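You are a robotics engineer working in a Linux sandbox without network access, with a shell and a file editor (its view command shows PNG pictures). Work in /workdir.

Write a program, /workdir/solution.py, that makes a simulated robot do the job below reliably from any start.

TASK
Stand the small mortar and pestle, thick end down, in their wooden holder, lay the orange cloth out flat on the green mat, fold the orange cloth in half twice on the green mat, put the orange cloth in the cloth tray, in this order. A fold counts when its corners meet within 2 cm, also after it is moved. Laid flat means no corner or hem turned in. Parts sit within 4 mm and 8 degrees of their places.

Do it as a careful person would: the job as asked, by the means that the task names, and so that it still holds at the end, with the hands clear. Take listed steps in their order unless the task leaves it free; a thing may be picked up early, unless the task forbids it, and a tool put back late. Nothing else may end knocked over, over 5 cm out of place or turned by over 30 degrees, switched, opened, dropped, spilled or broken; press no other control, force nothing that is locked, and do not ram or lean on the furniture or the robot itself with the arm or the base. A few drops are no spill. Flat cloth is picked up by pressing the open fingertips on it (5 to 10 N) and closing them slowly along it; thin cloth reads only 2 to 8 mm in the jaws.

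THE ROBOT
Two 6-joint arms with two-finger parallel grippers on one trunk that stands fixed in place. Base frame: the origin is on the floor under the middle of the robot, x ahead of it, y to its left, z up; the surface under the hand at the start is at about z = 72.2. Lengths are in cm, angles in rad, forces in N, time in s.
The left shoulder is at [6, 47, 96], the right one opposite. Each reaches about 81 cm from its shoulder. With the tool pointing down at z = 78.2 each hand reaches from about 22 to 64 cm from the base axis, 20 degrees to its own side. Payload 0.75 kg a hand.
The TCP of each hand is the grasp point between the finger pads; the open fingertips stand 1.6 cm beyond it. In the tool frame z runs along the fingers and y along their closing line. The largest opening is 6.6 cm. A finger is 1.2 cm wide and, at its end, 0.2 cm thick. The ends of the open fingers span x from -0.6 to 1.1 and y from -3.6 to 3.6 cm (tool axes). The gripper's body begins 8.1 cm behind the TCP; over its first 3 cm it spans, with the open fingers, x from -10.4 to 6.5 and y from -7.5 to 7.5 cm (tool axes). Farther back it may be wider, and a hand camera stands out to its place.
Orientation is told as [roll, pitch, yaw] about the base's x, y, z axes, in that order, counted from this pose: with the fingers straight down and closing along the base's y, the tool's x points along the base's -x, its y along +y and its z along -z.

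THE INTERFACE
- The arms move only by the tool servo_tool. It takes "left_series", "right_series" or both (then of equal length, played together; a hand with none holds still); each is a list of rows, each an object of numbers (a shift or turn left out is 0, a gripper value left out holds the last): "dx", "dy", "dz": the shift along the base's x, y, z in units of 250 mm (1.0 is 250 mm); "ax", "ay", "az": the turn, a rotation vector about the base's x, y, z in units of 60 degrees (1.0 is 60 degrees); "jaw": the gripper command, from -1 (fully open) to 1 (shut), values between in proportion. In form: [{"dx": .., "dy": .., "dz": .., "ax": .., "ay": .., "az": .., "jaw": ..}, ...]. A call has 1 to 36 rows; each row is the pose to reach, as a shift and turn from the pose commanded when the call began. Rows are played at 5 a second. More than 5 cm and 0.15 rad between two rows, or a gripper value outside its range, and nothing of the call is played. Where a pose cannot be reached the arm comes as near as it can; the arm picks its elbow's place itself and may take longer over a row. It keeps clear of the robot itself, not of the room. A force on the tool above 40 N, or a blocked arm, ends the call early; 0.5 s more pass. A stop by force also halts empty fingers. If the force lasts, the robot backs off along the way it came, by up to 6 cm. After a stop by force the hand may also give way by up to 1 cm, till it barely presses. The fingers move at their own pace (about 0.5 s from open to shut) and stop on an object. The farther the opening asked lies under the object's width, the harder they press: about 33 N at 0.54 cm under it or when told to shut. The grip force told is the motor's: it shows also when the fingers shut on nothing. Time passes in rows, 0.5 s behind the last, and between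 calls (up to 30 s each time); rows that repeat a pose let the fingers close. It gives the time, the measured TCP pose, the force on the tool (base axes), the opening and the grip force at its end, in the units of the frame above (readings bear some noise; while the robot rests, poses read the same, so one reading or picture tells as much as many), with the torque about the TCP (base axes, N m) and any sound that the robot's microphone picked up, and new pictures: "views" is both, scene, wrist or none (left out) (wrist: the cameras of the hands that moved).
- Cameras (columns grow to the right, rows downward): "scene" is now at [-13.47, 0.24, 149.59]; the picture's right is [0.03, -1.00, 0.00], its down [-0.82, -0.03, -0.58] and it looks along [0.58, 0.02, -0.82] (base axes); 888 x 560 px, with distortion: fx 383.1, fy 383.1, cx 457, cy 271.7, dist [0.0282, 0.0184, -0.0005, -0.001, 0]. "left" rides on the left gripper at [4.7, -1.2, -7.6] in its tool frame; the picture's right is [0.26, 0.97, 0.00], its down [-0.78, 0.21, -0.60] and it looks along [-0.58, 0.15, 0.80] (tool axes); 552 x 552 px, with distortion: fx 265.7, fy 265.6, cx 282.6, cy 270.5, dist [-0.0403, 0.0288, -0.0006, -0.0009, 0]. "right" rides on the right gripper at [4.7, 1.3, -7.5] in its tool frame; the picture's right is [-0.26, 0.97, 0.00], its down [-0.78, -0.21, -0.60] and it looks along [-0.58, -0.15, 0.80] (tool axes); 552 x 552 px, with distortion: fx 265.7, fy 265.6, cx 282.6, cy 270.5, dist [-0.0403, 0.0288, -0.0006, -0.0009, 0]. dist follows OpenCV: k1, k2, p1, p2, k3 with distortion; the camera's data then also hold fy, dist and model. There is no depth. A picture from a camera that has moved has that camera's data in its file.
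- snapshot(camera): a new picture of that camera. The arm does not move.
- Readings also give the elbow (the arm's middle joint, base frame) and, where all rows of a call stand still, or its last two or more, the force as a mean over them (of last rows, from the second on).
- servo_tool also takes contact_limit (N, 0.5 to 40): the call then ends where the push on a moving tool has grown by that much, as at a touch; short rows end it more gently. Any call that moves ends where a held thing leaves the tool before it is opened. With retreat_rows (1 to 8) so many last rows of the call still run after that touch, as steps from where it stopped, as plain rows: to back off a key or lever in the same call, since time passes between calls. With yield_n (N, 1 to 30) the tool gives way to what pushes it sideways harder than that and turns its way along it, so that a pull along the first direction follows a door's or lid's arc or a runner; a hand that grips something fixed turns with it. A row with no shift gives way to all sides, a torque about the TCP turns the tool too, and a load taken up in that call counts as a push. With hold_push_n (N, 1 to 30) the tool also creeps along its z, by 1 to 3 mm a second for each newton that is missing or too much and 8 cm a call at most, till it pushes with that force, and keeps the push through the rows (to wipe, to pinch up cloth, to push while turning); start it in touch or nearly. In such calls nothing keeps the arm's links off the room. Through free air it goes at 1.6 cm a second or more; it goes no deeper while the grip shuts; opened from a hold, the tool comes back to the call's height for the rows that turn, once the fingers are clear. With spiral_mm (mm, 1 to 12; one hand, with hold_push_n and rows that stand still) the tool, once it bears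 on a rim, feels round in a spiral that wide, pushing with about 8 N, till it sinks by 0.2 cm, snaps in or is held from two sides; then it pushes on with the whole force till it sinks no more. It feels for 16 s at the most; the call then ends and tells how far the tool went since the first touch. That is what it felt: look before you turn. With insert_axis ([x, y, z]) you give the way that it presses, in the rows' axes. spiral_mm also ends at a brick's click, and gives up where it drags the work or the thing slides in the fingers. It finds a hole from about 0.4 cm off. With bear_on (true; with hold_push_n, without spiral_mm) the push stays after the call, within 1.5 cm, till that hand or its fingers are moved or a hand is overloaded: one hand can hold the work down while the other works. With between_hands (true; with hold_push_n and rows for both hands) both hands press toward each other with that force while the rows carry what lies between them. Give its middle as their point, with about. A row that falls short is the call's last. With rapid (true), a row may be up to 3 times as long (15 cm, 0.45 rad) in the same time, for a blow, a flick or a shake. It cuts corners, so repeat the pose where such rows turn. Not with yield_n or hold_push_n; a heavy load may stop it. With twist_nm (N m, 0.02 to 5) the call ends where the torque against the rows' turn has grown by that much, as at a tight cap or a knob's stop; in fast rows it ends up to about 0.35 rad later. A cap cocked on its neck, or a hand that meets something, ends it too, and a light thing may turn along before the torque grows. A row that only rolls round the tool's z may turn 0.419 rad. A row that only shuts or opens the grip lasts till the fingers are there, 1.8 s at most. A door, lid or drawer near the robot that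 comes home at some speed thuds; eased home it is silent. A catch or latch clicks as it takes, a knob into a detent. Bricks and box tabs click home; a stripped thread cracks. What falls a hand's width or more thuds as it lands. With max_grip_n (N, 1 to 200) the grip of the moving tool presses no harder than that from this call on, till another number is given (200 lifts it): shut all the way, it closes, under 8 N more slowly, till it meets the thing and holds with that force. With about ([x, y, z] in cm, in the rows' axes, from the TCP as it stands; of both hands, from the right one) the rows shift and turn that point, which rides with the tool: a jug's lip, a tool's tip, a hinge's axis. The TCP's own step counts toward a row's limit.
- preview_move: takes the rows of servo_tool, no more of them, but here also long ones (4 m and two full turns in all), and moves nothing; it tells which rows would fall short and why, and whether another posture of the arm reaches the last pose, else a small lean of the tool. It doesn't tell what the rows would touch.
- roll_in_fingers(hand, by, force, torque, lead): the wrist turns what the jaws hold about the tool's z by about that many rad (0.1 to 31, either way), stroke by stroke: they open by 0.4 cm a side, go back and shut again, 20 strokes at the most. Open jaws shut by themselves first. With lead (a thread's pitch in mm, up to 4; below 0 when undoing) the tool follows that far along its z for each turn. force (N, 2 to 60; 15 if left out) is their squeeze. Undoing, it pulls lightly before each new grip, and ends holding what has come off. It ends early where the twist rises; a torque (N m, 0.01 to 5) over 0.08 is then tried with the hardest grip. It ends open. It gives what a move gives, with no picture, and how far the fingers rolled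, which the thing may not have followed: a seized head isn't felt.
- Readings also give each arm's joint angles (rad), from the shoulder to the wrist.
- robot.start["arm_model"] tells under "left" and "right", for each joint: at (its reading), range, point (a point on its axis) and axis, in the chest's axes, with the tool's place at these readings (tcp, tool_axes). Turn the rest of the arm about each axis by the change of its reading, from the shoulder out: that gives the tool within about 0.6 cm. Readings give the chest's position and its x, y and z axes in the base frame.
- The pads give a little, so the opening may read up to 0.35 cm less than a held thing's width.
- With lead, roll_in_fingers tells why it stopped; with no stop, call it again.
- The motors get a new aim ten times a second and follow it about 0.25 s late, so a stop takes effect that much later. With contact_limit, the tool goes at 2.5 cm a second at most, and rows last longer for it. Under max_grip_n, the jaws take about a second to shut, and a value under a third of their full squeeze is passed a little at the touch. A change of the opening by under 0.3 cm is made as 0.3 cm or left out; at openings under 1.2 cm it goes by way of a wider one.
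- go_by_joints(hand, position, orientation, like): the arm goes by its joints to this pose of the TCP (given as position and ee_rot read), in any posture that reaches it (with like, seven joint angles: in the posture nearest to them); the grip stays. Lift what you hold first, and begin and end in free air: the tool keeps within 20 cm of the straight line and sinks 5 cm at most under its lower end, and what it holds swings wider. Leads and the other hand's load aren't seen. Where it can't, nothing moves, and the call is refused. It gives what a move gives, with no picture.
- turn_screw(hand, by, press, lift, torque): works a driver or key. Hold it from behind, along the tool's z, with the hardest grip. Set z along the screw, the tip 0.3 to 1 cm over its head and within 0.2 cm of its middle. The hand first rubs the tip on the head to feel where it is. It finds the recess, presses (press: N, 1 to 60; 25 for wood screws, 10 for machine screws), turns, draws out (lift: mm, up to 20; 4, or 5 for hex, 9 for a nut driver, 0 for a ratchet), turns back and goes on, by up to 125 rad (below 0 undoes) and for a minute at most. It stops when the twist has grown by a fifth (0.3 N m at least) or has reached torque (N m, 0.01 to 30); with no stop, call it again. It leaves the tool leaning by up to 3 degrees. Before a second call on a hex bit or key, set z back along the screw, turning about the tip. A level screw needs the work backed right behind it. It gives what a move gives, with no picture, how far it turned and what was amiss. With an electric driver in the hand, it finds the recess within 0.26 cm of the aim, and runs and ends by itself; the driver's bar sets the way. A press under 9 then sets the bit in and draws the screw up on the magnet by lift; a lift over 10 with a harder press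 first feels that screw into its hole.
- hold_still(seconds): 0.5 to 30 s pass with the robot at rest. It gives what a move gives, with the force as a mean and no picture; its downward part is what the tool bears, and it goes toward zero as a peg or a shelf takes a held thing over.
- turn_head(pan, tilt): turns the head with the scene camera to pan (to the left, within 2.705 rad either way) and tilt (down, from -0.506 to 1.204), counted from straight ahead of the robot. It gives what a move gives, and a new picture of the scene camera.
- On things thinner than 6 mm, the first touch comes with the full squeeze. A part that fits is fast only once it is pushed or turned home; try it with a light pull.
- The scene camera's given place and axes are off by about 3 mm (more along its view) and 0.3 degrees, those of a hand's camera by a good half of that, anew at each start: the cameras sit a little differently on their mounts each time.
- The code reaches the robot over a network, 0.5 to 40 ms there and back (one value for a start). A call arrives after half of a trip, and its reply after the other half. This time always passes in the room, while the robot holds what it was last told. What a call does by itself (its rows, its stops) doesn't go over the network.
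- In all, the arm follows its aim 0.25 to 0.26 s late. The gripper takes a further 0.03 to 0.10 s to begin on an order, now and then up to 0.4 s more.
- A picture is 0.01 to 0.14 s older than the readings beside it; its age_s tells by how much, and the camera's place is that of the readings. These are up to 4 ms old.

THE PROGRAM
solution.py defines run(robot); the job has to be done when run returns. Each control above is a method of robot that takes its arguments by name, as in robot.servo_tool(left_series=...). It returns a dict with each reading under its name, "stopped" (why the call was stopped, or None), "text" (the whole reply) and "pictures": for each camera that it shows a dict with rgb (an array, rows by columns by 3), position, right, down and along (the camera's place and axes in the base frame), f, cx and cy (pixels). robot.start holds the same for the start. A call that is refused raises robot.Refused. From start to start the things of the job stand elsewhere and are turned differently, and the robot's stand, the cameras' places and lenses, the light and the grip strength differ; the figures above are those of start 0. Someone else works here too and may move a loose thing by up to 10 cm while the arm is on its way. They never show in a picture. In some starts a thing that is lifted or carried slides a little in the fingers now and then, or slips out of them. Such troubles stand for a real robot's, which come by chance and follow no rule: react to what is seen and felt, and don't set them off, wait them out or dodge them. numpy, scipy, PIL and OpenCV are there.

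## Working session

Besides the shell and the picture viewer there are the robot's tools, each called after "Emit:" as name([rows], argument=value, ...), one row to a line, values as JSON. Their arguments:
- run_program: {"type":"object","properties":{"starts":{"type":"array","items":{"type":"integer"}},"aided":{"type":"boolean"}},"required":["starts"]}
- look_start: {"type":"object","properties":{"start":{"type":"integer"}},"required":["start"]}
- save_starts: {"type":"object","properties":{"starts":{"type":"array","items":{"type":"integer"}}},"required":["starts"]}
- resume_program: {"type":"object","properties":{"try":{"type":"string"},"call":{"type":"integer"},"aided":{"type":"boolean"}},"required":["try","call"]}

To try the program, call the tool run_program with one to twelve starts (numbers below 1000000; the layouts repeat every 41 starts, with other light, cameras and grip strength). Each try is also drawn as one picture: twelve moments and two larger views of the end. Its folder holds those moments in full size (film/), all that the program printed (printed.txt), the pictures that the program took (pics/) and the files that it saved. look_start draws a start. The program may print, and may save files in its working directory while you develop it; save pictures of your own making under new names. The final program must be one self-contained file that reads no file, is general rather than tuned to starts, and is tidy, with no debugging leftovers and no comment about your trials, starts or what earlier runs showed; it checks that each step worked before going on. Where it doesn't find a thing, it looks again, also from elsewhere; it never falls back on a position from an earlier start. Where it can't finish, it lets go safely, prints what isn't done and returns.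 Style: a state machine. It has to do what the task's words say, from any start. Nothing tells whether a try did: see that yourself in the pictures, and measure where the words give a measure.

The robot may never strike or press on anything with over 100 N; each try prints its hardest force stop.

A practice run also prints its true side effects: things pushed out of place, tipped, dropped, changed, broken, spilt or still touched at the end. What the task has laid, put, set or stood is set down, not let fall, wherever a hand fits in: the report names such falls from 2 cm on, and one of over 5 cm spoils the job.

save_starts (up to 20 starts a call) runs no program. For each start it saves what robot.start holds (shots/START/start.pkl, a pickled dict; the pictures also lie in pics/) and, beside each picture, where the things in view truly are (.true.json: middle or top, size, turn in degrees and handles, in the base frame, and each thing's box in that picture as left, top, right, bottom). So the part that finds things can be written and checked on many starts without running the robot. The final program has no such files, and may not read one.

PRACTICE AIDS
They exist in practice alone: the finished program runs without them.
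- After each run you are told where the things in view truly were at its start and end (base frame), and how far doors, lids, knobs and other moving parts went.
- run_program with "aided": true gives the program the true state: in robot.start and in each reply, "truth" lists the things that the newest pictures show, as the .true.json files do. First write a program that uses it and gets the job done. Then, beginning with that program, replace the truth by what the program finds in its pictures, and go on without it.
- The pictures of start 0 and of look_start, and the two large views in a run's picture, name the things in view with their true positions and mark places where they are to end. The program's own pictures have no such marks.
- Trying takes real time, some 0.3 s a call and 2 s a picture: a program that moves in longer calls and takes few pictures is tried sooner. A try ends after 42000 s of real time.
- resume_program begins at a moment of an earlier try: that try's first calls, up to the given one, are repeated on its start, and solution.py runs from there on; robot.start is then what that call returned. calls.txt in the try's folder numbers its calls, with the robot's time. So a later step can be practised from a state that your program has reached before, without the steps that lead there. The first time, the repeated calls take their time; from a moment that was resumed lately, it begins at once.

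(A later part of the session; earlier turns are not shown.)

```bash
cd /workdir && cat src/50*.py src/60*.py
```

```text
# ---------------------------------------------------------------- seeing the cloth

CLOTH_SIDE = 31.2


def warmth(view):
    """How orange each pixel is: below zero on the mat, about zero on grey, and -1 where it is as dark as a finger."""
    red, green, blue = channels(view)
    warm = np.log(red * red / (green * blue)).astype(np.float32)
    vivid = red[(warm > 0.9) & (red > 110)]
    level = np.median(vivid) if len(vivid) > 200 else 180.0
    return np.where((warm < 0) | (red > level * np.interp(warm, (0.5, 1.5), (0.7, 0.4))), np.maximum(warm, -0.9), -1)


def cloth_outline(view, bench, around=None, z=MAT_Z + 0.2):
    """Outline of the largest orange patch on the table, or round one place, as if it lay at the given height."""
    middle, half, step = (bench.mat[:2] + (1, 7), (26, 53), 0.2) if around is None else (around, (8, 8), 0.1)
    grid = grid_round(middle, half, step, z)
    mask = sample(warmth(view), view.pixels(grid)) > np.where(bench.covers("mat", grid, -1.5), 0.15, 0.52)
    mask &= ~bench.covers("holder", grid, 1.5)
    found = outlines(cv2.morphologyEx(mask.astype(np.uint8), cv2.MORPH_CLOSE, disk(2)), 10 / step ** 2)
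    if not found:
        return None
    return resampled(gaussian_filter1d(found[0] * step + grid[0, 0, :2], 1, axis=0, mode="wrap"))


def area_of(outline):
    return cv2.contourArea(outline.astype(np.float32))


def inner_angles(outline, reach=4.0):
    steps = int(reach / OUTLINE_STEP)
    return (bearing(np.roll(outline, steps, 0) - outline) - bearing(np.roll(outline, -steps, 0) - outline)) % (2 * np.pi)


def tips_of(outline):
    """Indices of the outline's pointed places."""
    angles = gaussian_filter1d(inner_angles(outline, 3.0), 1, mode="wrap")
    sharpest = np.min([np.roll(angles, k) for k in range(-8, 9)], 0)
    return np.nonzero((angles <= sharpest) & (angles < 2.6))[0]


def depth_inside(outline, points):
    contour = outline.astype(np.float32)
    return np.array([cv2.pointPolygonTest(contour, point, True) for point in np.asarray(points, float).tolist()])


def places_inside(outline, margin, step):
    low, high = outline.min(0), outline.max(0)
    places = np.mgrid[low[0]:high[0]:step, low[1]:high[1]:step].reshape(2, -1).T
    return places[depth_inside(outline, places) > margin]


def shading(view, outline):
    """A function that tells how much darker than its level parts the cloth looks in given places."""
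    red = channels(view)[0]

    def brightness(places):
        return sample(red, view.pixels(np.insert(places, 2, MAT_Z + 0.2, axis=-1)))

    level = np.percentile(brightness(places_inside(outline, 0.5, 0.8)), 65)
    return lambda places: 1 - brightness(places) / level


def likely_hems(outline, shade):
    """Stretches between tips: how unlike a whole hem, or else a diagonal, each looks, its ends, and the angles there."""
    angles = inner_angles(outline)
    for first, second in product(tips_of(outline), repeat=2):
        ends, at_ends = outline[[first, second]], angles[[first, second]]
        inward, length = left_of(unit(ends[1] - ends[0])), norm(ends[1] - ends[0])
        between = np.roll(outline, -first, 0)[:(second - first) % len(outline) + 1]
        offsets = np.abs((between - ends[0]) @ inward)
        if length > 14 and max(offsets[12], offsets[-13]) < 2.2:
            rounded = np.clip(shade(between[6:-6] + 0.5 * inward).mean() - 0.06, 0, 0.1)
            as_hem = 0.06 * abs(length - CLOTH_SIDE) + 0.2 * max(0, length - CLOTH_SIDE - 1)
            as_hem += 0.8 * np.abs(at_ends - 1.62).sum() + 0.3 * offsets.max() + 10 * rounded
            yield min(as_hem, 1.8 + 0.1 * max(0, 38 - length) + 0.1 * offsets.max()), ends, at_ends


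def rectangle_of(outline):
    """Near right, far right, far left and near left corner of the four lines that an outline follows."""
    angle = wrap(np.radians(cv2.minAreaRect(outline.astype(np.float32))[2]), np.pi / 2)
    lines = []
    for normal in turned(MAT_NORMALS, angle):
        out, along = outline @ normal, outline @ left_of(normal)
        central = np.abs(2 * along - along.max() - along.min()) < 0.8 * np.ptp(along)
        lines.append(fit_line(outline[central & (out > out.max() - 0.3 * np.ptp(out))]))
    return np.array([crossing(lines[i - 1], lines[i]) for i in range(4)])


def side_lengths(corners):
    return norm(np.roll(corners, -1, 0) - corners)


def forward_of(corners):
    return unit(corners[1] + corners[2] - corners[0] - corners[3])


def tucks_of(outline, shade, darkest):
    """Where a nearly square cloth is turned in or up: the place that it should reach, the way there, and how far."""
    corners = rectangle_of(outline)
    lengths, middle = side_lengths(corners), corners.mean(0)
    ways = unit(np.roll(corners, -1, 0) - corners)
    shares = np.linspace(0.05, 0.95, 5)
    hems = [corners[i] + np.outer(shares * lengths[i], ways[i]) for i in range(4)]
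    unevenness = [shade(hems[i] + np.arange(0.5, 4, 0.25)[:, None, None] * left_of(ways[i])).std(0).sum() for i in range(4)]
    for i in np.argsort(unevenness)[::-1]:
        missing = CLOTH_SIDE - np.interp(shares, (0, 1), lengths[[i - 1, i - 3]])
        if missing.max() > 1.4:
            out = -left_of(ways[i])
            return [(place + short * out, out, short) for place, short in zip(hems[i], missing) if short > 0.8]
    places = places_inside(outline, 0.5, 0.25)
    dark = places[(shade(places) > darkest) & (depth_inside(outline, places) < 4)]
    tucks = []
    for corner, depth in zip(corners, depth_inside(outline, corners)):
        near = norm(dark - corner) < 7
        if depth < -1.2 or near.sum() > 6:
            tucks.append((corner, unit(corner - middle), max(1.5, -depth)))
        dark = dark[~near]
    return tucks + [(place, -left_of(way), 1.5) for hem, way in zip(hems, ways) for place in hem[1:-1]
                    if np.sum(norm(dark - place) < 4) > 15]


def tip_near(view, bench, xy, reach=4.0):
    """The cloth's tip near a place, seen from close by, or None."""
    outline = cloth_outline(view, bench, xy)
    tips = [] if outline is None else [i for i in tips_of(outline) if norm(outline[i] - xy) < reach]
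    if not tips:
        return None
    angles = inner_angles(outline)
    best = min(tips, key=lambda i: norm(outline[i] - xy) + 2 * angles[i])
    sides = [fit_line(np.roll(outline, -best, 0)[way * np.arange(4, 15)]) for way in (1, -1)]
    sharp = crossing(*sides)
    return sharp if norm(sharp - outline[best]) < 1.0 else outline[best]


def edge_depths(view, corner, normals):
    """How far inside either side of a corner the thin shadow of a layer's edge runs."""
    step = 0.05
    depths = grid_round(np.full(2, 2.5), (3, 3), step, 0.0)[..., :2]
    pixels = view.pixels(np.insert(corner - depths @ normals, 2, MAT_Z + 0.3, axis=-1))
    cloth = cv2.erode((sample(warmth(view), pixels) > 0.15).astype(np.uint8), disk(5))
    level = cv2.GaussianBlur(sample(np.log(channels(view, 0.5)[0]), pixels), (0, 0), 1.0)
    slope = np.stack(np.gradient(level, step)[::-1], -1) * cloth[..., None]
    offsets, found = grid_round(np.zeros(2), (1.5, 1.5), step, 0.0)[..., :2], np.zeros(2)
    for way in heading(np.linspace(-0.3, np.pi / 2 + 0.3, 22)):
        narrow, wide = (np.exp(-(offsets @ way / width) ** 2 - (offsets @ left_of(way)) ** 2) for width in (0.06, 0.35))
        edges = cv2.filter2D(slope @ way, -1, narrow / narrow.sum() - wide / wide.sum()) > 0.22
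        found[way.argmax()] = depths[edges][:, way.argmax()].max(initial=found[way.argmax()])
    return found


def corner_outline(view, bench, corners, i):
    """The outline round a corner in a close picture, the ways out of its two sides, and where these sides cross."""
    normals = unit(corners[i] - corners[[i - 1, i - 3]])
    outline = cloth_outline(view, bench, corners[i])
    if outline is None or norm(outline - corners[i]).min() > 4:
        raise Trouble("a corner of the cloth is missing")
    near = outline[norm(outline - corners[i]) < 4.5]
    return near, normals, np.linalg.solve(normals, (near @ normals.T).max(0))


def corner_turned_in(view, bench, corners, i):
    near, _, outer = corner_outline(view, bench, corners, i)
    return norm(near - outer).min() > 1.15


def layer_ends(view, bench, corners, i):
    """The places at a corner where a close picture shows layers to end; the last is that of the top layer."""
    near, normals, outer = corner_outline(view, bench, corners, i)
    tips = near[np.argmax(near @ (normals + 0.35 * normals[::-1]).T, 0)]
    return np.vstack([tips, outer - edge_depths(view, outer, normals) @ normals])


def corner_gap(ends, covered):
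    """How far apart the layers' ends lie, among themselves and from a corner that was seen before they covered it."""
    gap = norm(ends[:, None] - ends).max()
    return gap if covered is None else max(gap, norm(ends - covered).max() - 0.4)


# ---------------------------------------------------------------- handling the cloth

LAYER = 0.2
BITE = 2.6
OVERHANG = 0.9
DEEP_OVERHANG = 2.4
PINCH_FORCE = 5.0
SLIDE_FORCE = 3.0
PRESS_DRIFT = 0.3
HEM_SLACK = 0.35
NEAR_HEM_X = 27.2
NEAR_END_X = 30.0


class Pinch:
    """A hold on a hem by a tip: one fingertip presses the cloth, and its hem climbs the other as they close."""

    GAP = 0.7
    DRAWN_TO = 2.0

    def __init__(self, hand, tip, along, out, layers, inset):
        self.hand, self.tip, self.along, self.out = hand, tip, along, out
        self.layers, self.bite, self.overhang = layers, BITE, OVERHANG
        self.hem = tip + along * inset
        self.lean, self.facing = 0.0, 1

    @property
    def opening(self):
        return self.bite + self.GAP

    @property
    def spot(self):
        """Where the fingers meet."""
        return self.hem + self.out * (self.GAP - self.DRAWN_TO)

    def posed(self, xy, z, tilt, angle=0.0):
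        """The hand's pose with the hem turned by an angle and the fingers tilted toward the way out."""
        usual = -0.8 * SIDE[self.hand]
        yaw = usual + wrap(bearing(self.facing * self.along) - usual)
        return pose(xy, z, yaw + angle, turned(self.lean * self.along + tilt * self.out, angle))

    def closing(self, opening):
        """The pose in which one fingertip is on the table and the other on the pressed cloth."""
        tilt = (0.15 * self.layers - 0.05) / max(opening, 1.5)
        middle = self.spot + self.out * min(opening / 2, self.DRAWN_TO - opening / 2)
        return self.posed(middle, MAT_Z + LAYER + 0.4 * self.lean, -tilt)

    def as_ramp(self, xy, height, opening=FULL_OPENING):
        """The pose in which the outer fingertip is in a place and its finger slopes, with the inner one above."""
        middle = self.posed(xy, MAT_Z + height, -0.55)
        across = tool_axes(middle)[:, 1]
        middle[:3] += across * np.sign(across[2]) * opening / 2
        return middle

    def lifted(self, inward, height):
        return self.posed(self.spot - inward * self.out, MAT_Z + height, 0.0)

    def fits(self, rig, bench, most_lean=0.5, spare=0.5):
        """Leans the hand along the hem till it reaches and has room; tells whether that worked."""
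        arm = rig.arms[self.hand]
        least_lean = self.lean if self.lean > 0.1 else -most_lean
        for self.lean in sorted(np.arange(least_lean, most_lean, 0.04), key=lambda lean: abs(lean - self.lean)):
            poses = [raised(self.closing(opening), -0.3) for opening in (self.opening, self.DRAWN_TO, 0.0)]
            if all(bench.has_room(each, self.opening, spare=spare - 0.5)
                   and arm.can_take(shifted(each, spare * arm.outward(each))) for each in poses):
                return True
        return False

    def aim(self, view, bench):
        """Moves the pinch to where a close picture shows its tip and hem."""
        tip = tip_near(view, bench, self.tip)
        if tip is not None:
            self.tip, self.hem = tip, self.hem + tip - self.tip
        outline = cloth_outline(view, bench, self.hem)
        edge = np.empty((0, 2)) if outline is None else outline - self.hem
        edge = edge[(np.abs(edge @ self.along) < 0.7) & (np.abs(edge @ self.out) < 3)] @ self.out
        if not len(edge):
            raise Trouble("the cloth is not where it was")
        self.hem = self.hem + self.out * edge.max()


def inset_at(angle):
    """How far from a tip of this angle the inner fingertip is still on the cloth."""
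    return 1.2 + BITE / np.tan(np.clip(angle, 0.8, np.pi / 2))


def squaring(pair):
    """The turn that brings two pinches abreast of each other."""
    return -bearing(left_of(pair[0].along))


def side_pinches(rig, bench, ends, layers, insets):
    """Pinches at both ends of a side that runs counter-clockwise round the cloth, left hand's first, or None."""
    way = unit(ends[1] - ends[0])
    for lean, *facings in product((0.05, 0.2, 0.28, 0.36, 0.45), (1, -1), (1, -1)):
        for hands in [HANDS] * int(way[1] < 0.2) + [HANDS[::-1]] * int(way[1] > -0.2):
            pair = sorted((Pinch(hand, tip, along, -left_of(way), layers, inset)
                           for hand, tip, along, inset in zip(hands, ends, (way, -way), insets)),
                          key=lambda pinch: pinch.hand)
            for pinch, facing in zip(pair, facings):
                pinch.facing, pinch.lean = facing, lean
            if all(abs(pinch.closing(0.0)[3] + squaring(pair)) < 2 and pinch.fits(rig, bench) for pinch in pair) \
                    and hands_apart([pinch.closing(0.0) for pinch in pair]):
                return pair
    return None


def astride(rig, bench, hands, places, way, z):
    """A hand and its pose at the first place, with level fingertips that close along a way and suit all places."""
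    for lean, hand, half in product(sorted(0.05 * np.arange(-13, 14), key=abs), hands, (0, np.pi)):
        usual = -0.8 * SIDE[hand]
        yaw = usual + wrap(wrap(bearing(left_of(way)) - usual, np.pi) + half)
        poses = [pose(xy, z + 0.4 * abs(lean), yaw, lean * left_of(way)) for xy in places]
        if all(bench.has_room(each, FULL_OPENING) and rig.arms[hand].can_take(raised(each, -0.5)) for each in poses):
            return hand, poses[0]
    return None, None


def touch_down(rig, starts, opening):
    """Brings the fingertips down on the cloth."""
    far = any(norm((rig.arms[hand].goal - start)[:3]) > 9 for hand, start in starts.items())
    travel(rig, {hand: [backed_off(start, 10)] * far + [raised(start, 3.5)] for hand, start in starts.items()},
           openings=dict.fromkeys(starts, opening))
    rig.move({hand: raised(start, 0.1) for hand, start in starts.items()}, speed=6, touching=True)


def work_fingers(rig, posing, openings, force):
    """Takes pressed fingertips through a series of openings; posing gives each hand's pose for an opening."""
    end = openings[-1]
    openings = np.pad(openings, (3, 2), "edge")
    tracks = {}
    for hand, pose_at in posing.items():
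        aims = rig.arms[hand].commands([pose_at(each) for each in np.r_[openings[1:], end]], pressing=True)
        tracks[hand] = [(*aim, each) for aim, each in zip(aims, openings)]
    if rig.play(tracks, hold_push_n=force):
        rig.grip(dict.fromkeys(posing, end), steps=1 + int(end))
    for hand, pose_at in posing.items():
        rig.arms[hand].goal = pose_at(end)


def hover_over(rig, bench, pinches):
    """Brings the open hands above their pinches and aims these from there."""
    hovers = {pinch.hand: backed_off(pinch.closing(pinch.opening), 7) for pinch in pinches}
    travel(rig, {hand: [raised(hover, np.clip(rig.arms[hand].goal[2] - hover[2], 0, 5)), hover]
                 for hand, hover in hovers.items()}, openings=dict.fromkeys(hovers, FULL_OPENING))
    for pinch in pinches:
        pinch.aim(rig.look(pinch.hand), bench)


def take_hems(rig, bench, pinches):
    """Pinches hems and lifts them a little; a hand that comes up empty tries again with a larger bite."""
    for _ in range(4):
        hover_over(rig, bench, pinches)
        for pinch in pinches:
            if not pinch.fits(rig, bench, 0.7, spare=0.0):
                raise Trouble("there is no room to take the cloth")
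        opening = pinches[0].opening
        touch_down(rig, {pinch.hand: pinch.closing(opening) for pinch in pinches}, opening)
        work_fingers(rig, {pinch.hand: pinch.closing for pinch in pinches}, np.linspace(opening, 0, 9), PINCH_FORCE)
        for pinch in pinches:
            drift = (rig.arms[pinch.hand].measured()[:2] - pinch.spot) @ pinch.along
            pinch.hem = pinch.hem + (max(drift, 0.0) + HEM_SLACK) * pinch.along
        for _ in range(3):
            if not rig.move(reachable(rig, {pinch.hand: raised(pinch.closing(0.0), 2.5) for pinch in pinches}), speed=8):
                break
        pinches = [pinch for pinch in pinches if not holds(rig, pinch.hand)]
        if not pinches:
            return
        for pinch in pinches:
            pinch.bite += 0.35
    raise Trouble("the fingers do not get hold of the cloth")


def gauge_holds(rig, bench, pinches, corners):
    """Draws the cloth taut, to feel how far apart its hem lets the hands go and to see how much they have gathered."""
    taut = {pinch.hand: shifted(pinch.lifted(-1.8, 1.6), -1.3 * pinch.along) for pinch in pinches}
    rig.move(reachable(rig, taut), speed=4, touching=True)
    outline = cloth_outline(rig.look("scene"), bench)
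    if outline is None:
        raise Trouble("the far hem is not in sight")
    for pinch, far, length in zip(pinches, rectangle_of(outline)[[2, 1]], side_lengths(corners)[[2, 0]]):
        fingers = rig.arms[pinch.hand].measured()[:2]
        pinch.overhang = np.clip(length - (fingers - far) @ pinch.out - 0.5, 0.5, 4.0)
        shift = ((fingers - pinch.spot) @ pinch.along + HEM_SLACK) * pinch.along
        pinch.tip, pinch.hem = pinch.tip + shift, pinch.hem + shift


def iron(rig, bench, planted, way, layers):
    """Holds the cloth down with one fingertip while the other smooths its top layer along a way, if there is room."""
    first = 1.3
    hands = sorted(HANDS, key=lambda hand: -SIDE[hand] * planted[1])
    hand, start = astride(rig, bench, hands, planted + np.outer((first, FULL_OPENING), way) / 2, way, MAT_Z + layers * LAYER)

    def posed(opening):
        return shifted(start, way * (opening - first) / 2, way * 0.1 * layers / max(opening, 2.0))

    if hand:
        withdraw(rig, [OTHER[hand]])
        touch_down(rig, {hand: posed(first)}, first)
        work_fingers(rig, {hand: posed}, np.interp(range(26), (0, 5, 24, 25), (first, 3.4, 6.2, FULL_OPENING)), SLIDE_FORCE)
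        travel(rig, {hand: raised(rig.arms[hand].goal, 3.5)})


def carry(rig, paths, speed=14.0):
    """Moves hands that hold the cloth, and makes sure that they still do."""
    paths = reachable(rig, paths)
    for _ in range(3):
        stopped = rig.move(paths, speed=speed)
        if not all(holds(rig, hand) for hand in paths):
            raise Trouble("the cloth slipped out of the fingers")
        if not stopped:
            return
        hand = next(iter(paths))
        nearest = np.argmin(norm(np.array(paths[hand])[:, :3] - rig.arms[hand].goal[:3]))
        paths = {hand: path[nearest:] for hand, path in paths.items()}
    raise Trouble(stopped)


def take_both_layers(rig, bench, corners):
    """Takes the near end of the once folded cloth by both corners, and returns the pinches.

    The right hand lifts the closed corner till the hems are taut, and the left slips a finger under both of them.
    """
    ahead = forward_of(corners)
    opened = Pinch("left", corners[3], -left_of(ahead), -ahead, 2, 3.6)
    closed = Pinch("right", corners[0], left_of(ahead), -ahead, 2, 1.5)
    opened.lean, closed.lean, closed.facing = 0.25, 0.26, -1
    take_hems(rig, bench, [closed])
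    closed.lean = 0.45
    carry(rig, {"right": closed.lifted(0.5, 2.8)}, speed=8)
    hover_over(rig, bench, [opened])
    tip = opened.tip
    drawn = ((tip - closed.tip) @ opened.along + side_lengths(corners)[3]) * opened.along
    for height in np.arange(5.0, 12.6, 1.25):
        carry(rig, {"right": closed.lifted(0.7 * height - 1, height)}, speed=8)
        tip = tip_near(rig.look("left"), bench, tip)
        if tip is None:
            raise Trouble("the open corner is not in sight")
        if (tip - opened.tip) @ opened.along > 1.3:
            break
    beside = tip + opened.along * 0.31 * ((rig.arms["right"].goal[:2] - tip) @ opened.along)
    before, under = beside - ahead, beside + ahead * ((opened.hem - beside) @ ahead + DEEP_OVERHANG)
    opened.tip, opened.hem, opened.overhang = opened.tip - drawn, opened.hem - drawn, DEEP_OVERHANG
    travel(rig, {"left": [opened.as_ramp(before - opened.along, 5), opened.as_ramp(before, 2.5),
                          opened.as_ramp(before, 0.6)]}, speed=8)
    travel(rig, {"left": opened.as_ramp(under, 0.6)}, speed=5)
    carry(rig, {"right": [closed.lifted(1.5, 4.5), closed.lifted(1.0, 2.5)]}, speed=8)
    travel(rig, {"left": opened.as_ramp(opened.hem + (DEEP_OVERHANG + 0.3) * ahead, 0.6)}, speed=5)
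    rig.move({"left": opened.as_ramp(opened.hem + DEEP_OVERHANG * ahead, 0.8, 0.0)}, openings={"left": 0.0}, least_time=2)
    rig.grip({"left": 0.0}, steps=2)
    gauge_holds(rig, bench, (opened, closed), corners)
    carry(rig, {pinch.hand: pinch.lifted(5.0, 10.0 - pinch.overhang) for pinch in (opened, closed)}, speed=8)
    if left_behind(rig.look("left"), opened):
        raise Trouble("one layer of the cloth was left behind")
    return opened, closed


def left_behind(view, pinch):
    """Whether cloth still lies where a lifted hem has been."""
    places = pinch.hem + np.mgrid[-3:0:0.2, -3:4:0.2].reshape(2, -1).T @ [pinch.out, pinch.along]
    return np.sum(sample(warmth(view), view.pixels(np.insert(places, 2, MAT_Z, axis=-1))) > 0.3) > 15


def drop_hems(rig, hands, way):
    """Opens the fingers just above the table and strokes the upright hems over, so that they fall flat."""
    starts = {hand: rig.arms[hand].goal for hand in hands}
    rig.move(reachable(rig, {hand: shifted(start, 0.5 * way) for hand, start in starts.items()}),
             openings=dict.fromkeys(hands, 1.6))
    rig.move(reachable(rig, {hand: shifted(start, (BITE + 1.4) * way, 0.1 * way) for hand, start in starts.items()}),
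             speed=6)


def slip_out(rig, way):
    """Lifts the upper of the tilted fingers and draws the lower from under the hems, which sink flat."""
    starts = {hand: arm.goal for hand, arm in rig.arms.items()}
    travel(rig, {hand: start + pose(-0.55 * way, 0.55) for hand, start in starts.items()},
           openings=dict.fromkeys(HANDS, 1.6), least_time=0.6)
    travel(rig, {hand: start + pose(3 * way, 1.8) for hand, start in starts.items()}, speed=5)


def laying_curve(run, drop):
    """Ways gone and heights left along which a hanging cloth comes down stretched."""
    shares = np.linspace(0, 1, 9)
    return zip(run * shares, drop * (1 - shares ** 1.25) ** 0.8)


def slide(rig, bench, outline, middle, goal, angle):
    """Slides the cloth under two fingertips so that its middle comes to the goal, turned by an angle."""
    spots = places_inside(outline, 2.6, 0.7) - middle
    furthest = bench.mat[0] + MAT_HALF[0] + 1 - norm(outline - middle).max()
    detour = min(0.0, furthest - (middle[0] + goal[0]) / 2) * min(1.0, abs(angle)) * AHEAD
    shares = np.linspace(0, 1, 7)
    middles = middle + np.outer(shares, goal - middle) + np.outer(np.sin(np.pi * shares), detour)

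    def path_of(hand, lean, skew):
        arm = rig.arms[hand]
        way = SIDE[hand] * heading(np.pi / 2 - angle / 2 + skew) + 0.5 * unit(goal - middle) * AHEAD * (abs(angle) < 0.2)
        for spot in spots[np.argsort(0.1 * norm(spots) - spots @ way)]:
            places = np.array([at + turned(spot, share * angle) for at, share in zip(middles, shares)])
            if norm(places - arm.shoulder[:2]).max() < 67 and places[:, 0].min() > DECK_X + 5:
                path = [arm.within_reach(pose(xy, MAT_Z + 2 * LAYER, yaw, lean * arm.outward(xy)))
                        for xy, yaw in zip(places, (shares - 0.5) * angle - 0.8 * SIDE[hand])]
                if all(bench.has_room(each, 0.0) for each in path):
                    return path
        return None

    for lean, skew in product((0.3, 0.55, 0.8), (0.0, 0.9, -0.9)):
        paths = {hand: path_of(hand, lean, skew) for hand in HANDS}
        if all(paths.values()) and all(map(hands_apart, zip(*paths.values()))):
            break
    else:
        raise Trouble("the hands cannot slide the cloth from where it lies")
    shut = dict.fromkeys(HANDS, 0.0)
    touch_down(rig, {hand: path[0] for hand, path in paths.items()}, 0.0)
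    rig.grip(shut, steps=2, hold_push_n=SLIDE_FORCE)
    taut = {hand: [shifted(each, -PRESS_DRIFT * rig.arms[hand].outward(each)) for each in path[1:]]
            for hand, path in paths.items()}
    rig.move(taut, speed=8, touching=True, hold_push_n=SLIDE_FORCE)
    withdraw(rig)


def twirl(rig, bench, middle, goal, angle):
    """Slides the folded cloth to the goal under the right hand's open fingertips, and turns it there."""
    arm = rig.arms["right"]
    yaw, z = bearing(arm.outward(middle)), bench.floor(middle) + 3 * LAYER
    path = reachable(rig, {"right": [pose(middle, z, yaw), pose(goal, z, yaw + 0.2 * angle), pose(goal, z, yaw + angle)]})
    touch_down(rig, {"right": path["right"][0]}, FULL_OPENING)
    rig.grip({"right": FULL_OPENING}, steps=2, hold_push_n=SLIDE_FORCE)
    rig.move(path, speed=8, touching=True, hold_push_n=SLIDE_FORCE)
```

```bash
cd /workdir && cat src/10*.py src/30*.py
```

```text
from functools import partial
from itertools import product

import cv2
import numpy as np
from scipy.ndimage import gaussian_filter1d
from scipy.optimize import least_squares, minimize
from scipy.spatial.transform import Rotation

cv2.setNumThreads(1)

# Lengths are in cm and angles in rad, in the base frame.
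MAT_Z = 72.2
TABLE_Z = 72.0
MAT_HALF = np.array([20.0, 21.0])
MAT_LINE_INSET = 0.85
DECK_X = 18.0
DECK_Z = 84.3
AHEAD = np.array([1.0, 0.0])
UP = np.array([0.0, 0.0, 1.0])

HANDS = ("left", "right")
SIDE = {"left": 1.0, "right": -1.0}
OTHER = {"left": "right", "right": "left"}
FULL_OPENING = 6.6
FINGERTIP = np.array([0.3, 0.0, 1.6])
FINGER_OUTLINE = np.array([[0.53, 4.5, 1.6], [0.84, 3.3, 1.6], [-0.15, 3.3, 1.6], [-1.46, 4.0, 1.6]])
FINGERS_DOWN = np.diag([-1.0, 1.0, -1.0])
JOINT_FRICTION = np.array([0.0028, 0.005, 0.0075, 0.003, 0.003, 0.003])
SHOULDER_FRICTION_PER_CM = 0.00017
SHOULDER_SAG_PER_CM = 0.0003
ROW_TIME = 0.2
ROW_FIELDS = ("dx", "dy", "dz", "ax", "ay", "az", "jaw")
ROW_UNITS = np.repeat([25.0, np.pi / 3, -FULL_OPENING / 2], [3, 3, 1])
MAX_ROWS = 36


class Trouble(Exception):
    """A step did not come out as intended."""


# What the geometry raises over a picture that makes no sense.
MISREADINGS = (ValueError, IndexError, cv2.error)


# ---------------------------------------------------------------- geometry

def turn(vector):
    return cv2.Rodrigues(np.asarray(vector, float))[0]


def turn_between(new, old):
    return Rotation.from_matrix(new @ old.T).as_rotvec()


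def norm(vectors):
    return np.linalg.norm(vectors, axis=-1)


def unit(vectors):
    return vectors / (norm(vectors)[..., None] + 1e-9)


def heading(angle):
    return np.stack([np.cos(angle), np.sin(angle)], -1)


def bearing(vectors):
    return np.arctan2(vectors[..., 1], vectors[..., 0])


def left_of(vectors):
    return np.stack([-vectors[..., 1], vectors[..., 0]], -1)


def turned(vectors, angle):
    return vectors * np.cos(angle) + left_of(vectors) * np.sin(angle)


def wrap(angle, period=2 * np.pi):
    return (angle + period / 2) % period - period / 2


def pose(xy, z, yaw=0.0, lean=(0.0, 0.0)):
    """Place of the point between the fingertips, yaw, and the way the fingers lean from straight down."""
    return np.array([xy[0], xy[1], z, yaw, lean[0], lean[1]], float)


def raised(base, by):
    return base + pose((0, 0), by)


def shifted(base, by, lean=(0.0, 0.0)):
    return base + pose(by, 0, 0, lean)


def backed_off(base, by):
    return base - by * np.r_[tool_axes(base)[:, 2], 0, 0, 0]


def tool_axes(hand_pose):
    return turn([hand_pose[5], -hand_pose[4], 0]) @ turn([0, 0, hand_pose[3]]) @ FINGERS_DOWN


# ---------------------------------------------------------------- cameras and arms

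class View:
    """A picture with the best known pose of its camera."""

    def __init__(self, picture):
        self.rgb = np.ascontiguousarray(picture["rgb"])
        self.place = np.array(picture["position"], float)
        axes = np.column_stack([picture["right"], picture["down"], picture["along"]])
        self.axes = Rotation.from_matrix(axes).as_matrix()
        self.focal = np.array([picture["f"], picture.get("fy", picture["f"])], float)
        self.middle = np.array([picture["cx"], picture["cy"]], float)
        self.distortion = np.array(picture.get("dist", np.zeros(5)), float)
        self.tool = None

    def rays(self, pixels):
        """Directions through pixels, in the camera's axes."""
        ideal = (np.asarray(pixels, float).reshape(-1, 1, 2) - self.middle) / self.focal
        flat = cv2.undistortPoints(ideal, np.eye(3), self.distortion).reshape(-1, 2)
        return np.column_stack([flat, np.ones(len(flat))])

    def on_plane(self, pixels, z):
        rays = self.rays(pixels) @ self.axes.T
        return self.place[:2] + rays[:, :2] * ((z - self.place[2]) / np.minimum(rays[:, 2], -1e-3))[:, None]

    def pixels(self, points):
        local = (np.asarray(points, float) - self.place) @ self.axes
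        depth = np.maximum(local[..., 2], 1e-3)
        x, y = np.clip(local[..., 0] / depth, -3, 3), np.clip(local[..., 1] / depth, -3, 3)
        k1, k2, p1, p2, k3 = self.distortion
        r2 = x * x + y * y
        radial = 1 + r2 * (k1 + r2 * (k2 + r2 * k3))
        u = x * radial + 2 * p1 * x * y + p2 * (r2 + 2 * x * x)
        v = y * radial + p1 * (r2 + 2 * y * y) + 2 * p2 * x * y
        return np.stack([u, v], -1) * self.focal + self.middle


class Arm:
    """Kinematics of one arm, with the faults that make it differ from its readings."""

    # Joint offsets, base shift, base tilt, link stretch, camera shift, camera turn.
    FAULT_SPREAD = np.repeat([0.04, 0.25, 0.005, 0.12, 0.2, 0.003], [6, 3, 2, 2, 3, 3])
    NO_FAULTS = np.zeros(len(FAULT_SPREAD))

    def __init__(self, hand, start):
        model = start["arm_model"][hand]
        chest = np.array(start["chest position"], float)
        self.hand = hand
        self.used = [i for i, axis in enumerate(model["axis"]) if any(axis)]
        self.axis = unit(np.array(model["axis"], float)[self.used])
        self.point = np.array(model["point"], float)[self.used] + chest
        self.at = np.array(model["at"], float)[self.used]
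        self.limits = np.array(model["range"], float)[self.used]
        self.tcp = np.array(model["tcp"], float) + chest
        self.axes = Rotation.from_matrix(np.array(model["tool_axes"], float).T).as_matrix()
        self.shoulder = self.point[1]
        self.faults = self.NO_FAULTS.copy()
        self.drift = np.zeros(6)
        self.read(start)
        camera = View(start["pictures"][hand])
        place, axes, _ = self.chain(self.joints, self.NO_FAULTS)
        self.mount = axes.T @ (camera.place - place), axes.T @ camera.axes
        self.goal = self.measured(0.0)
        self.opening = FULL_OPENING
        self.anchor(self.joints)

    def chain(self, joints, faults):
        """TCP, tool axes and Jacobian."""
        axes, shift = np.eye(3), np.zeros(3)
        hinges, pivots = np.empty((6, 3)), np.empty((6, 3))
        for i, angle in enumerate(joints + faults[:6] - self.at):
            hinges[i], pivots[i] = axes @ self.axis[i], axes @ self.point[i] + shift
            axes = axes @ turn(self.axis[i] * angle)
            shift = pivots[i] - axes @ self.point[i]
        place = axes @ self.tcp + shift
        jacobian = np.vstack([np.cross(hinges, place - pivots).T, hinges.T])
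        place = place + faults[11:13] @ unit(pivots[[2, 4]] - pivots[[1, 2]])
        tilt = turn([faults[9], faults[10], 0])
        return pivots[0] + faults[6:9] + tilt @ (place - pivots[0]), tilt @ axes @ self.axes, jacobian

    def solve(self, place, axes, joints, faults):
        """Joint angles near the given ones for a tool pose."""
        weight = np.repeat([1.0, 20.0], 3)
        for _ in range(40):
            at, now, jacobian = self.chain(joints, faults)
            miss = np.r_[place - at, turn_between(axes, now)] * weight
            if norm(miss) < 0.01:
                break
            jacobian = jacobian * weight[:, None]
            step = np.linalg.solve(jacobian.T @ jacobian + 0.5 * np.eye(6), jacobian.T @ miss)
            joints = joints + step / max(1.0, np.abs(step).max() / 0.3)
        return joints, norm(miss)

    def joints_for(self, hand_pose, near):
        """Joint angles for a pose; only the wrist's roll may fall a little short of it."""
        axes = tool_axes(hand_pose)
        joints, miss = self.solve(hand_pose[:3] - axes @ FINGERTIP, axes, near, self.faults)
        possible = np.clip(joints, *(self.limits + (0.01, -0.01)).T)
        if miss > 0.3 or np.any(np.abs(joints - possible) > 0.01 + 0.3 * np.eye(6)[5]):
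            raise Trouble(f"the {self.hand} hand cannot reach {hand_pose.round(1)}")
        return possible

    def reaches(self, hand_pose):
        """Whether the arm is neither stretched, nor at the shoulder's end, nor straight at the wrist in this pose."""
        upper, fore = norm(self.point[[2, 4]] - self.point[[1, 2]])
        fingers = tool_axes(hand_pose)[:, 2]
        wrist = hand_pose[:3] - (norm(self.tcp - self.point[4]) + FINGERTIP[2]) * fingers - self.shoulder
        span = norm(wrist)
        if span > upper + fore - 2.2:
            return False
        rise = np.arcsin(wrist[2] / span)
        rise += np.arccos(np.clip((upper ** 2 + span ** 2 - fore ** 2) / (2 * upper * span), -1, 1))
        forearm = unit(wrist - upper * np.r_[np.cos(rise) * unit(wrist[:2]), np.sin(rise)])
        across = np.r_[left_of(unit(wrist[:2])), 0]
        return rise > 0.21 and np.cross(across, forearm) @ fingers + 0.6 * abs(across @ fingers) > 0.2

    def can_take(self, hand_pose):
        """Whether the arm comes to this pose in its usual posture, clear of the joints' ends."""
        if not self.reaches(hand_pose):
            return False
        swing = -SIDE[self.hand] * bearing(self.outward(hand_pose))
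        usual = np.array([swing, 0.6, 1.5, 0.0, 0.9, swing + SIDE[self.hand] * hand_pose[3]])
        try:
            joints = self.joints_for(hand_pose, usual)
        except Trouble:
            return False
        return abs(joints[3]) < 2.0 and 0.15 < joints[4] < self.limits[4, 1] - 0.1 and abs(joints[5]) < 2.9

    def outward(self, xy):
        return unit(np.asarray(xy[:2], float) - self.shoulder[:2])

    def within_reach(self, hand_pose):
        """The pose with the fingers leaning away from the shoulder, or toward it, as far as the reach calls for."""
        for lean in sorted(0.03 * np.arange(-25, 40), key=abs):
            leaning = shifted(hand_pose, (0, 0), lean * self.outward(hand_pose))
            if self.reaches(leaning):
                return leaning
        raise Trouble(f"the {self.hand} hand cannot reach {hand_pose[:3].round(1)}")

    def read(self, reply):
        axes = Rotation.from_euler("xyz", reply[self.hand + "_ee_rot"]).as_matrix() @ FINGERS_DOWN
        joints = np.array(reply[self.hand + "_joint angles"], float)[self.used]
        self.joints, _ = self.solve(np.array(reply[self.hand + "_position"]), axes, joints, self.NO_FAULTS)
        self.width = reply[self.hand + "_grip_width"]
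        self.force = np.array(reply[self.hand + "_contact_force"], float)

    def measured(self, near_yaw=None):
        """The pose that the hand has truly come to."""
        near_yaw = self.goal[3] if near_yaw is None else near_yaw
        place, axes, _ = self.chain(self.joints, self.faults)
        tip = place + axes @ FINGERTIP
        lean = unit(axes[:2, 2]) * np.arccos(np.clip(-axes[2, 2], -1, 1))
        upright = turn([-lean[1], lean[0], 0]) @ axes @ FINGERS_DOWN
        return pose(tip, tip[2], near_yaw + wrap(bearing(upright[:, 0]) - near_yaw), lean)

    def camera(self, joints, faults):
        place, axes, _ = self.chain(joints, faults)
        return place + axes @ (self.mount[0] + faults[13:16]), axes @ turn(faults[16:19]) @ self.mount[1]

    def lag(self, joints):
        """How far friction and weight keep each joint from its command."""
        place, axes, _ = self.chain(joints, self.NO_FAULTS)
        lever = norm((place - 15 * axes[:, 2] - self.shoulder)[:2]) * np.eye(6)[1]
        return JOINT_FRICTION + SHOULDER_FRICTION_PER_CM * lever, SHOULDER_SAG_PER_CM * lever

    def command(self, joints):
        """The pose to command for the arm to come to these joints."""
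        friction, sag = self.lag(joints)
        return self.chain(joints + friction * self.drift - sag, self.NO_FAULTS)[:2]

    def anchor(self, wanted):
        """Takes it that the arm, sent to the wanted joints, has come to rest in free air."""
        self.drift = np.clip(self.drift + (wanted - self.joints) / self.lag(self.joints)[0], -1, 1)
        self.aim = self.command(self.joints)

    def halt(self):
        """After a stop the robot commands the pose that it measures."""
        self.goal = self.measured()
        self.aim = self.chain(self.joints, self.NO_FAULTS)[:2]

    def commands(self, poses, pressing=False):
        joints = self.joints
        for hand_pose in poses:
            before, joints = joints, self.joints_for(hand_pose, joints)
            if not pressing:
                self.drift = np.clip(self.drift + (joints - before) / 0.001, -1, 1)
            yield self.command(joints)


class Rig:
    """Moves the hands through true poses and takes pictures."""

    def __init__(self, robot):
        self.robot = robot
        self.arms = {hand: Arm(hand, robot.start) for hand in HANDS}
        self.scene_shift = np.zeros(3)

    def look(self, camera):
        reply = self.robot.snapshot(camera=camera)
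        view = View(reply["pictures"][camera])
        if camera == "scene":
            view.place += self.scene_shift
        else:
            arm = self.arms[camera]
            if camera + "_position" in reply:
                arm.read(reply)
            view.place, view.axes = arm.camera(arm.joints, arm.faults)
            view.tool = arm.chain(arm.joints, arm.faults)[:2]
        return view

    def move(self, paths, speed=20.0, openings=None, touching=False, least_time=0.0, **options):
        """Takes hands through their waypoints together; returns why it was stopped, or None."""
        paths = {hand: np.vstack([self.arms[hand].goal, path]) for hand, path in paths.items()}
        longest = max(map(len, paths.values()))
        paths = {hand: np.pad(path, ((0, longest - len(path)), (0, 0)), "edge") for hand, path in paths.items()}
        steps = np.array([np.diff(path, axis=0) for path in paths.values()])
        spans = np.maximum(norm(steps[..., :3]) / speed, norm(steps[..., 3:]) / 0.62).max(0) + 1e-6
        knots = np.r_[0, np.cumsum(spans)]
        count = int(np.ceil(max(knots[-1] + min(knots[-1], 0.4), least_time) / ROW_TIME))
        pace = np.minimum(np.minimum(np.arange(1, count + 1), np.arange(count, 0, -1)), 3)
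        times = np.cumsum(pace) / pace.sum() * knots[-1]
        tracks = {}
        for hand, path in paths.items():
            poses = np.column_stack([np.interp(times, knots, column) for column in path.T])
            arm = self.arms[hand]
            widths = np.linspace(arm.opening, (openings or {}).get(hand, arm.opening), count + 1)[1:]
            tracks[hand] = [(*aim, width) for aim, width in zip(arm.commands(poses, "hold_push_n" in options), widths)]
        stopped = self.play(tracks, **options)
        for hand, path in paths.items():
            arm = self.arms[hand]
            if not stopped:
                arm.goal = path[-1]
                if not touching:
                    arm.anchor(arm.joints_for(arm.goal, arm.joints))
        return stopped

    def play(self, tracks, **options):
        """Sends tracks of (place, axes, opening) in as many calls and rows as the robot's limits ask for."""
        arms = [self.arms[hand] for hand in tracks]
        ahead = list(zip(*tracks.values()))
        while ahead:
            rows = [np.array([np.r_[np.zeros(6), arm.opening] for arm in arms])]
            while ahead and len(rows) <= MAX_ROWS - 3 and norm(rows[-1][:, 3:6]).max() < 2.6:
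                reached = ahead.pop(0)
                row = np.array([np.r_[place - arm.aim[0], turn_between(axes, arm.aim[1]), opening]
                                for arm, (place, axes, opening) in zip(arms, reached)])
                step = row - rows[-1]
                parts = 1 + int(max(norm(step[:, :3]).max() / 4.9, norm(step[:, 3:6]).max() / 0.147))
                rows += list(np.linspace(rows[-1], row, parts + 1)[1:])
            values = np.array(rows[1:]) / ROW_UNITS + np.eye(7)[6]
            reply = self.robot.servo_tool(**options, **{
                arm.hand + "_series": [dict(zip(ROW_FIELDS, row)) for row in values[:, i].tolist()]
                for i, arm in enumerate(arms)})
            for arm, (place, axes, opening) in zip(arms, reached):
                arm.aim, arm.opening = (place, axes), opening
            for arm in self.arms.values():
                arm.read(reply)
            if reply["stopped"] or "out of reach" in reply["text"]:
                for arm in arms:
                    arm.halt()
                return reply["stopped"] or "a hand fell short"
        return None

    def allows(self, hand, poses):
        """Whether the robot lets a hand go through these poses, for all it knows of its own body."""
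        arm, rows = self.arms[hand], []
        joints = arm.joints
        for hand_pose in poses:
            joints = arm.joints_for(hand_pose, joints)
            place, axes = arm.command(joints)
            row = np.r_[place - arm.aim[0], turn_between(axes, arm.aim[1])] / ROW_UNITS[:6]
            rows.append(dict(zip(ROW_FIELDS, row.tolist() + [-1])))
        return "short by" not in self.robot.preview_move(**{hand + "_series": rows})["text"]

    def grip(self, openings, steps=1, **options):
        """Moves only the fingers."""
        tracks = {}
        for hand, opening in openings.items():
            arm = self.arms[hand]
            tracks[hand] = [(*arm.aim, width) for width in np.linspace(arm.opening, opening, steps + 1)[1:]]
        return self.play(tracks, **options)

    def settle(self, hands, within=0.15):
        """Works off what is left between the hands and their goals."""
        for _ in range(4):
            off = [hand for hand in hands if norm((self.arms[hand].measured() - self.arms[hand].goal)[:3]) > within]
            if not off:
                return
            self.move({hand: self.arms[hand].goal for hand in off})

    def wait(self, seconds):
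        reply = self.robot.hold_still(seconds=seconds)
        for arm in self.arms.values():
            arm.read(reply)


# ---------------------------------------------------------------- room for the hands

def hand_points(hand_pose, opening):
    """Points on the outside of a hand: fingers, rail, camera and the bracket opposite it."""
    half = opening / 2
    side = [(x, half + 0.3, 1.6) for x in (-0.5, 1.1)] + [(x, half + 0.9, -1.0) for x in (-1.0, 1.3)]
    side += [(x, half + 2.2, -7.0) for x in (-1.5, 1.5)] + [(x, 7.5, z) for x in (-2, 2) for z in (-8.1, -10)]
    side += [(6.5, 3, -8.1), (5.5, 3, -6.8), (6.5, 3, -12), (-10.4, 2.5, -9), (-10.4, 2.5, -13), (-6, 2.5, -9)]
    points = np.vstack([side, np.array(side) * (1, -1, 1)])
    return hand_pose[:3] + (points - FINGERTIP) @ tool_axes(hand_pose).T


def hands_apart(poses):
    first, second = (hand_points(hand_pose, FULL_OPENING) for hand_pose in poses)
    return norm(first[:, None] - second).min() > 4.5 and (first.mean(0) - second.mean(0))[:2] @ (poses[0] - poses[1])[:2] > 0


class Bench:
    """What is known to stand on the table, as boxes of middle, yaw, half sizes and top."""

    def __init__(self, mat):
        self.mat = mat
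        self.boxes = {"mat": (mat[:2], mat[2], MAT_HALF, 0.0)}
        self.seated = set()

    def gap(self, name, xy):
        """How far places lie outside a thing's box."""
        if name not in self.boxes:
            return np.full(np.shape(xy)[:-1], np.inf)
        middle, yaw, half, _ = self.boxes[name]
        return (np.abs(turned(np.asarray(xy)[..., :2] - middle, -yaw)) - half).max(-1)

    def covers(self, name, xy, margin):
        return self.gap(name, xy) < margin

    def floor(self, xy):
        """The height at which things stand in these places."""
        height = np.where(self.covers("mat", xy, 0), MAT_Z, TABLE_Z)
        for name, level in (("holder", HOLDER_FLOOR), ("tray", TRAY_FLOOR)):
            height = np.where(self.covers(name, xy, 0), level, height)
        return height

    def seat(self, piece):
        """Where the foot of a piece stands in the holder."""
        middle, yaw = self.boxes["holder"][:2]
        return np.r_[middle + piece.seat_offset * heading(yaw), HOLDER_FLOOR]

    def circle_at(self, piece):
        """The circle that shows at a piece's seat."""
        return piece.top_circle if piece in self.seated else piece.seat_circle

    def seat_seen(self, piece, xy):
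        middle, *rest = self.boxes["holder"]
        self.boxes["holder"] = (middle + xy - self.seat(piece)[:2], *rest)

    def skyline(self, places, margin, ignoring):
        """Heights along a way that clear everything near it, with one rise and one fall."""
        tops = np.max([self.covers(name, places, margin) * box[3] for name, box in self.boxes.items() if name != ignoring],
                      0, initial=MAT_Z)
        return np.minimum(np.maximum.accumulate(tops), np.maximum.accumulate(tops[::-1])[::-1])

    def has_room(self, hand_pose, opening, ignoring=("cloth",), spare=0.0):
        points = hand_points(hand_pose, opening)
        x, _, z = points.T
        blocked = (x < DECK_X + spare) & (z < DECK_Z)
        blocked |= x > self.mat[0] + MAT_HALF[0] + np.where(z < MAT_Z + 4, 4, 6.5) - spare
        blocked |= (z < MAT_Z + 1.5) & (norm(points - hand_pose[:3]) > 7)
        for name, box in self.boxes.items():
            if name not in ignoring:
                blocked |= self.covers(name, points, 0.7 + spare) & (z < box[3] + 0.7)
        return not blocked.any()


def parked(hand):
    return pose((28, 44 * SIDE[hand]), 98, -0.3 * SIDE[hand])


def reachable(rig, paths):
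    return {hand: [rig.arms[hand].within_reach(each) for each in np.atleast_2d(path)] for hand, path in paths.items()}


def travel(rig, paths, **options):
    """A move that nothing should stop."""
    stopped = rig.move(reachable(rig, paths), **options)
    if stopped:
        raise Trouble(stopped)


def holds(rig, hand, least_width=0.01):
    return rig.arms[hand].opening == 0 and rig.arms[hand].width > least_width


def withdraw(rig, hands=HANDS):
    """Takes open hands up and out of the scene camera's view."""
    paths = {}
    for hand in hands:
        now = rig.arms[hand].goal
        if norm(now - parked(hand)) > 0.5:
            paths[hand] = [backed_off(now, np.clip(82 - now[2], 0, 9)), parked(hand)]
    if paths:
        travel(rig, paths)
```

```bash
cd /workdir && cat dev/b dev/e34.py dev/e37.py dev/e38.py; cat dev/f8.py dev/f5.py dev/seq.py
```

```text
#!/bin/bash
cd /workdir; dev/build.sh dev/xcloth.py dev/xjob.py dev/xpiece.py dev/e34.py dev/e37.py "$@"
DEV_STATES=int(_os.environ.get('N',62)); DEV_REAL=3300
def _step(self,state):
    checkpoint((self,state.__name__),state.__name__)
    SPY.states=SPY.__dict__.get('states',0)+1
    if state.__name__ in('draw_out','spread','find_piece') and (SPY.states>DEV_STATES or _tm.time()-SPY.t0>DEV_REAL): say('CUT'); return None
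    try: return state()
    except (Trouble,SPY.Refused,*MISREADINGS) as e:
        say('TROUBLE',type(e).__name__,e,'@',' '.join(f.name for f in _tb.extract_tb(e.__traceback__) if f.name not in('g','_step'))); self.troubles.append((state,str(e))); self.rig.look('scene')
        return self.recover
Job.step=_step
def drive(job,state):
    while state: state=job.step(state)
def main(robot):
    job=Job(robot); job.work(); say('NOTDONE',job.not_done())
def tc(tag): say('TC',tag,ctruth(SPY) and ctruth(SPY)[0])
_fold=Job.fold; _so=slip_out; _tn=tip_near; _fg=Job.fold_gap
def _fold2(self,pinches,ahead):
    say('VAR','f%d'%pinches[0].layers); SPY.seen=[]; _fold(self,pinches,ahead)
def tip_near(*a):
    r=_tn(*a)
    if len(a)>3 and a[3]==6.0:
        SPY.seen.append(r)
        if len(SPY.seen)==2: say('SEEN',_short(SPY.seen)); tc('look1')
    return r
def slip_out(rig,way):
    tc('look2'); tc('held'); say('HANDS',_short([a.measured() for a in rig.arms.values()]))
    if PICS: [rig.look(h) for h in HANDS]
    _so(rig,way); tc('free')
def _fg2(self,w):
    r=_fg(self,w); tc('ironed'); return r
Job.fold=_fold2; Job.fold_gap=_fg2; PICS=False
_watch('gauge_holds',lambda a:('OVER',[round(float(p.overhang),2) for p in a[2]]))
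PICS=True; STRIP_GAP=2.0
STATES={21:('086',269),23:('086',282)}
def main(robot):
    r,n=STATES[START]; job,name=restore(f'/workdir/runs/{r}_start{START}/ck/{n}.pkl')
    s=job.fold_once
    while s in (job.fold_once,job.check_strip,job.fold_again,job.check_packet): s=job.step(s)
from f5 import *
import subprocess
a=[]
for d in sorted(glob.glob('/workdir/runs/'+sys.argv[1])):
    for l in open(d+'/log.txt'):
        if ' HANDS ' in l: n=int(l[1:].split()[0]); a+=[f"{d.split('/')[-1]}:{n+k:03d}_*" for k in (1,2)]
        if 'OVER' in l: n=int(l[1:].split()[0]); a+=[f"{d.split('/')[-1]}:{n:03d}_*"]; print(d[-3:],n,l[l.index('OVER'):].strip())
        if 'TROUBLE' in l: print(l.strip())
        if 'corner_gap' in l: print(l[l.index('->'):].strip())
subprocess.run(['python3','f5.py',sys.argv[1]]); subprocess.run(['python3','tips.py','6','230','230',*a])
import sys,glob,re,numpy as np
np.set_printoptions(precision=1,suppress=True,linewidth=200)
def folds(pat):
    for d in sorted(glob.glob('/workdir/runs/'+pat)):
        cur=None
        for l in open(d+'/log.txt'):
            if ' VAR ' in l: cur=dict(run=d.split('/')[-1],id=d[-3:].strip('t')+'@'+l[1:4],var=l.split()[-1],seen=[],n=[])
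            if cur is None: continue
            if ' SEEN ' in l: cur['seen'].append(eval(l.split('SEEN')[1])); cur['n'].append(int(l[1:].split()[0]))
            if ' HANDS ' in l: cur['hands']=np.array(eval(l.split('HANDS')[1]))
            if ' TC ' in l:
                tag,v=l.split(' TC ')[1].split(' ',1); cur[tag]=np.array(eval(v))
                if tag=='ironed':
                    b=cur['look1']; o=np.argsort(-b[:,2]); cur['top']=sorted(o[:2],key=lambda i:-b[i,1]); cur['bot']=sorted(o[2:],key=lambda i:-b[i,1])
                    if cur['var']=='f2': cur['top']=list(o[:2]); cur['bot']=sorted(o[2:],key=lambda i:cur['ironed'][i,2])
                    yield cur; cur=None
if __name__=='__main__':
  f=lambda v:'(%s)'%' '.join('%4.1f'%x for x in v)
  print('final(x y z) | held-hand x | drag x | iron x | bottom moved after look1, look2 | seen1 err, seen2 err (vs final)')
  for c in sorted(folds(sys.argv[1]),key=lambda c:c['var']):
    if c['var']=='f2':
        I=c['ironed']; b=c['bot'][0]; print('f2',c['id'],'rel bottom: 2nd',f((I[c['bot'][1]]-I[b])[:2]),'tops',*[f(I[t]-I[b]) for t in c['top']],'held',*[f(c['held'][t]-c['hands'][0][:3]) for t in c['top']],'bottom moved',f((I-c['look1'])[b,:2]),'seen',c['seen'][0][0] and f(c['seen'][0][0]-I[b,:2])); continue
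    for k in range(2):
        t,b=c['top'][k],c['bot'][k]; I=c['ironed']
        print(c['var'],c['id'],'LR'[k],f(I[t]-I[b]),f(c['held'][t]-c['hands'][k][:3]),'%4.1f %4.1f'%((c['free']-c['held'])[t,0],(I-c['free'])[t,0]),f([(c['look2']-c['look1'])[b,0],(I-c['look2'])[b,0]]),*[f(s[k]-I[b,:2]) if s[k] else None for s in c['seen']])
import sys,glob,re
AB=dict(set_up='',survey='sv',find_piece='',relay_piece='r',seat_piece='s',check_seat='',judge_cloth='',draw_out='D',lay_from_tip='',spread='S',lay_from_side='',smooth='M',centre_on_mat='',fold_once='F1',fold_again='F2',check_strip='',check_packet='',put_in_tray='T',check_tray='',check_holder='H',clear_hands='end',recover='',put_back='pb')
for d in sorted(glob.glob('/workdir/runs/'+sys.argv[1])):
    out=[];last=None;st=''
    for l in open(d+'/log.txt'):
        n=re.match(r'\[(\d+) t=(\d+) r=(\d+)\]',l)
        if not n: continue
        if m:=re.search(r'checkpoint (\w+)',l):
            st=m[1]; a=AB.get(st,st)
            if a: out.append(a+(f'@{n[1]}' if a[0] in 'FMT' or len(a)>3 else ''))
        elif (m:=re.search(r'LOOK (\d+).*\]\], ([\d.]+), [\d.]+\)',l)) and st=='judge_cloth': out.append(f'{float(m[2])*100:.0f}')
        elif m:=re.search(r'corner_gap.*-> ([\d.]+) (?:.*, ([\d.]+)\))?',l): out.append(f'[{float(m[1]):.1f}/{m[2]}]')
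        elif m:=re.search(r'TROUBLE \w+ (.*) @',l): out.append('!'+m[1][:42]+'!')
        elif (m:=re.search(r'PAIRS.* ([\d.]+)$',l)) and st=='check_tray': out.append('='+m[1])
        elif 'CUT' in l: out.append('CUT')
    print(d.split('start')[-1],f'r={n[3]}:',' '.join(out))
```

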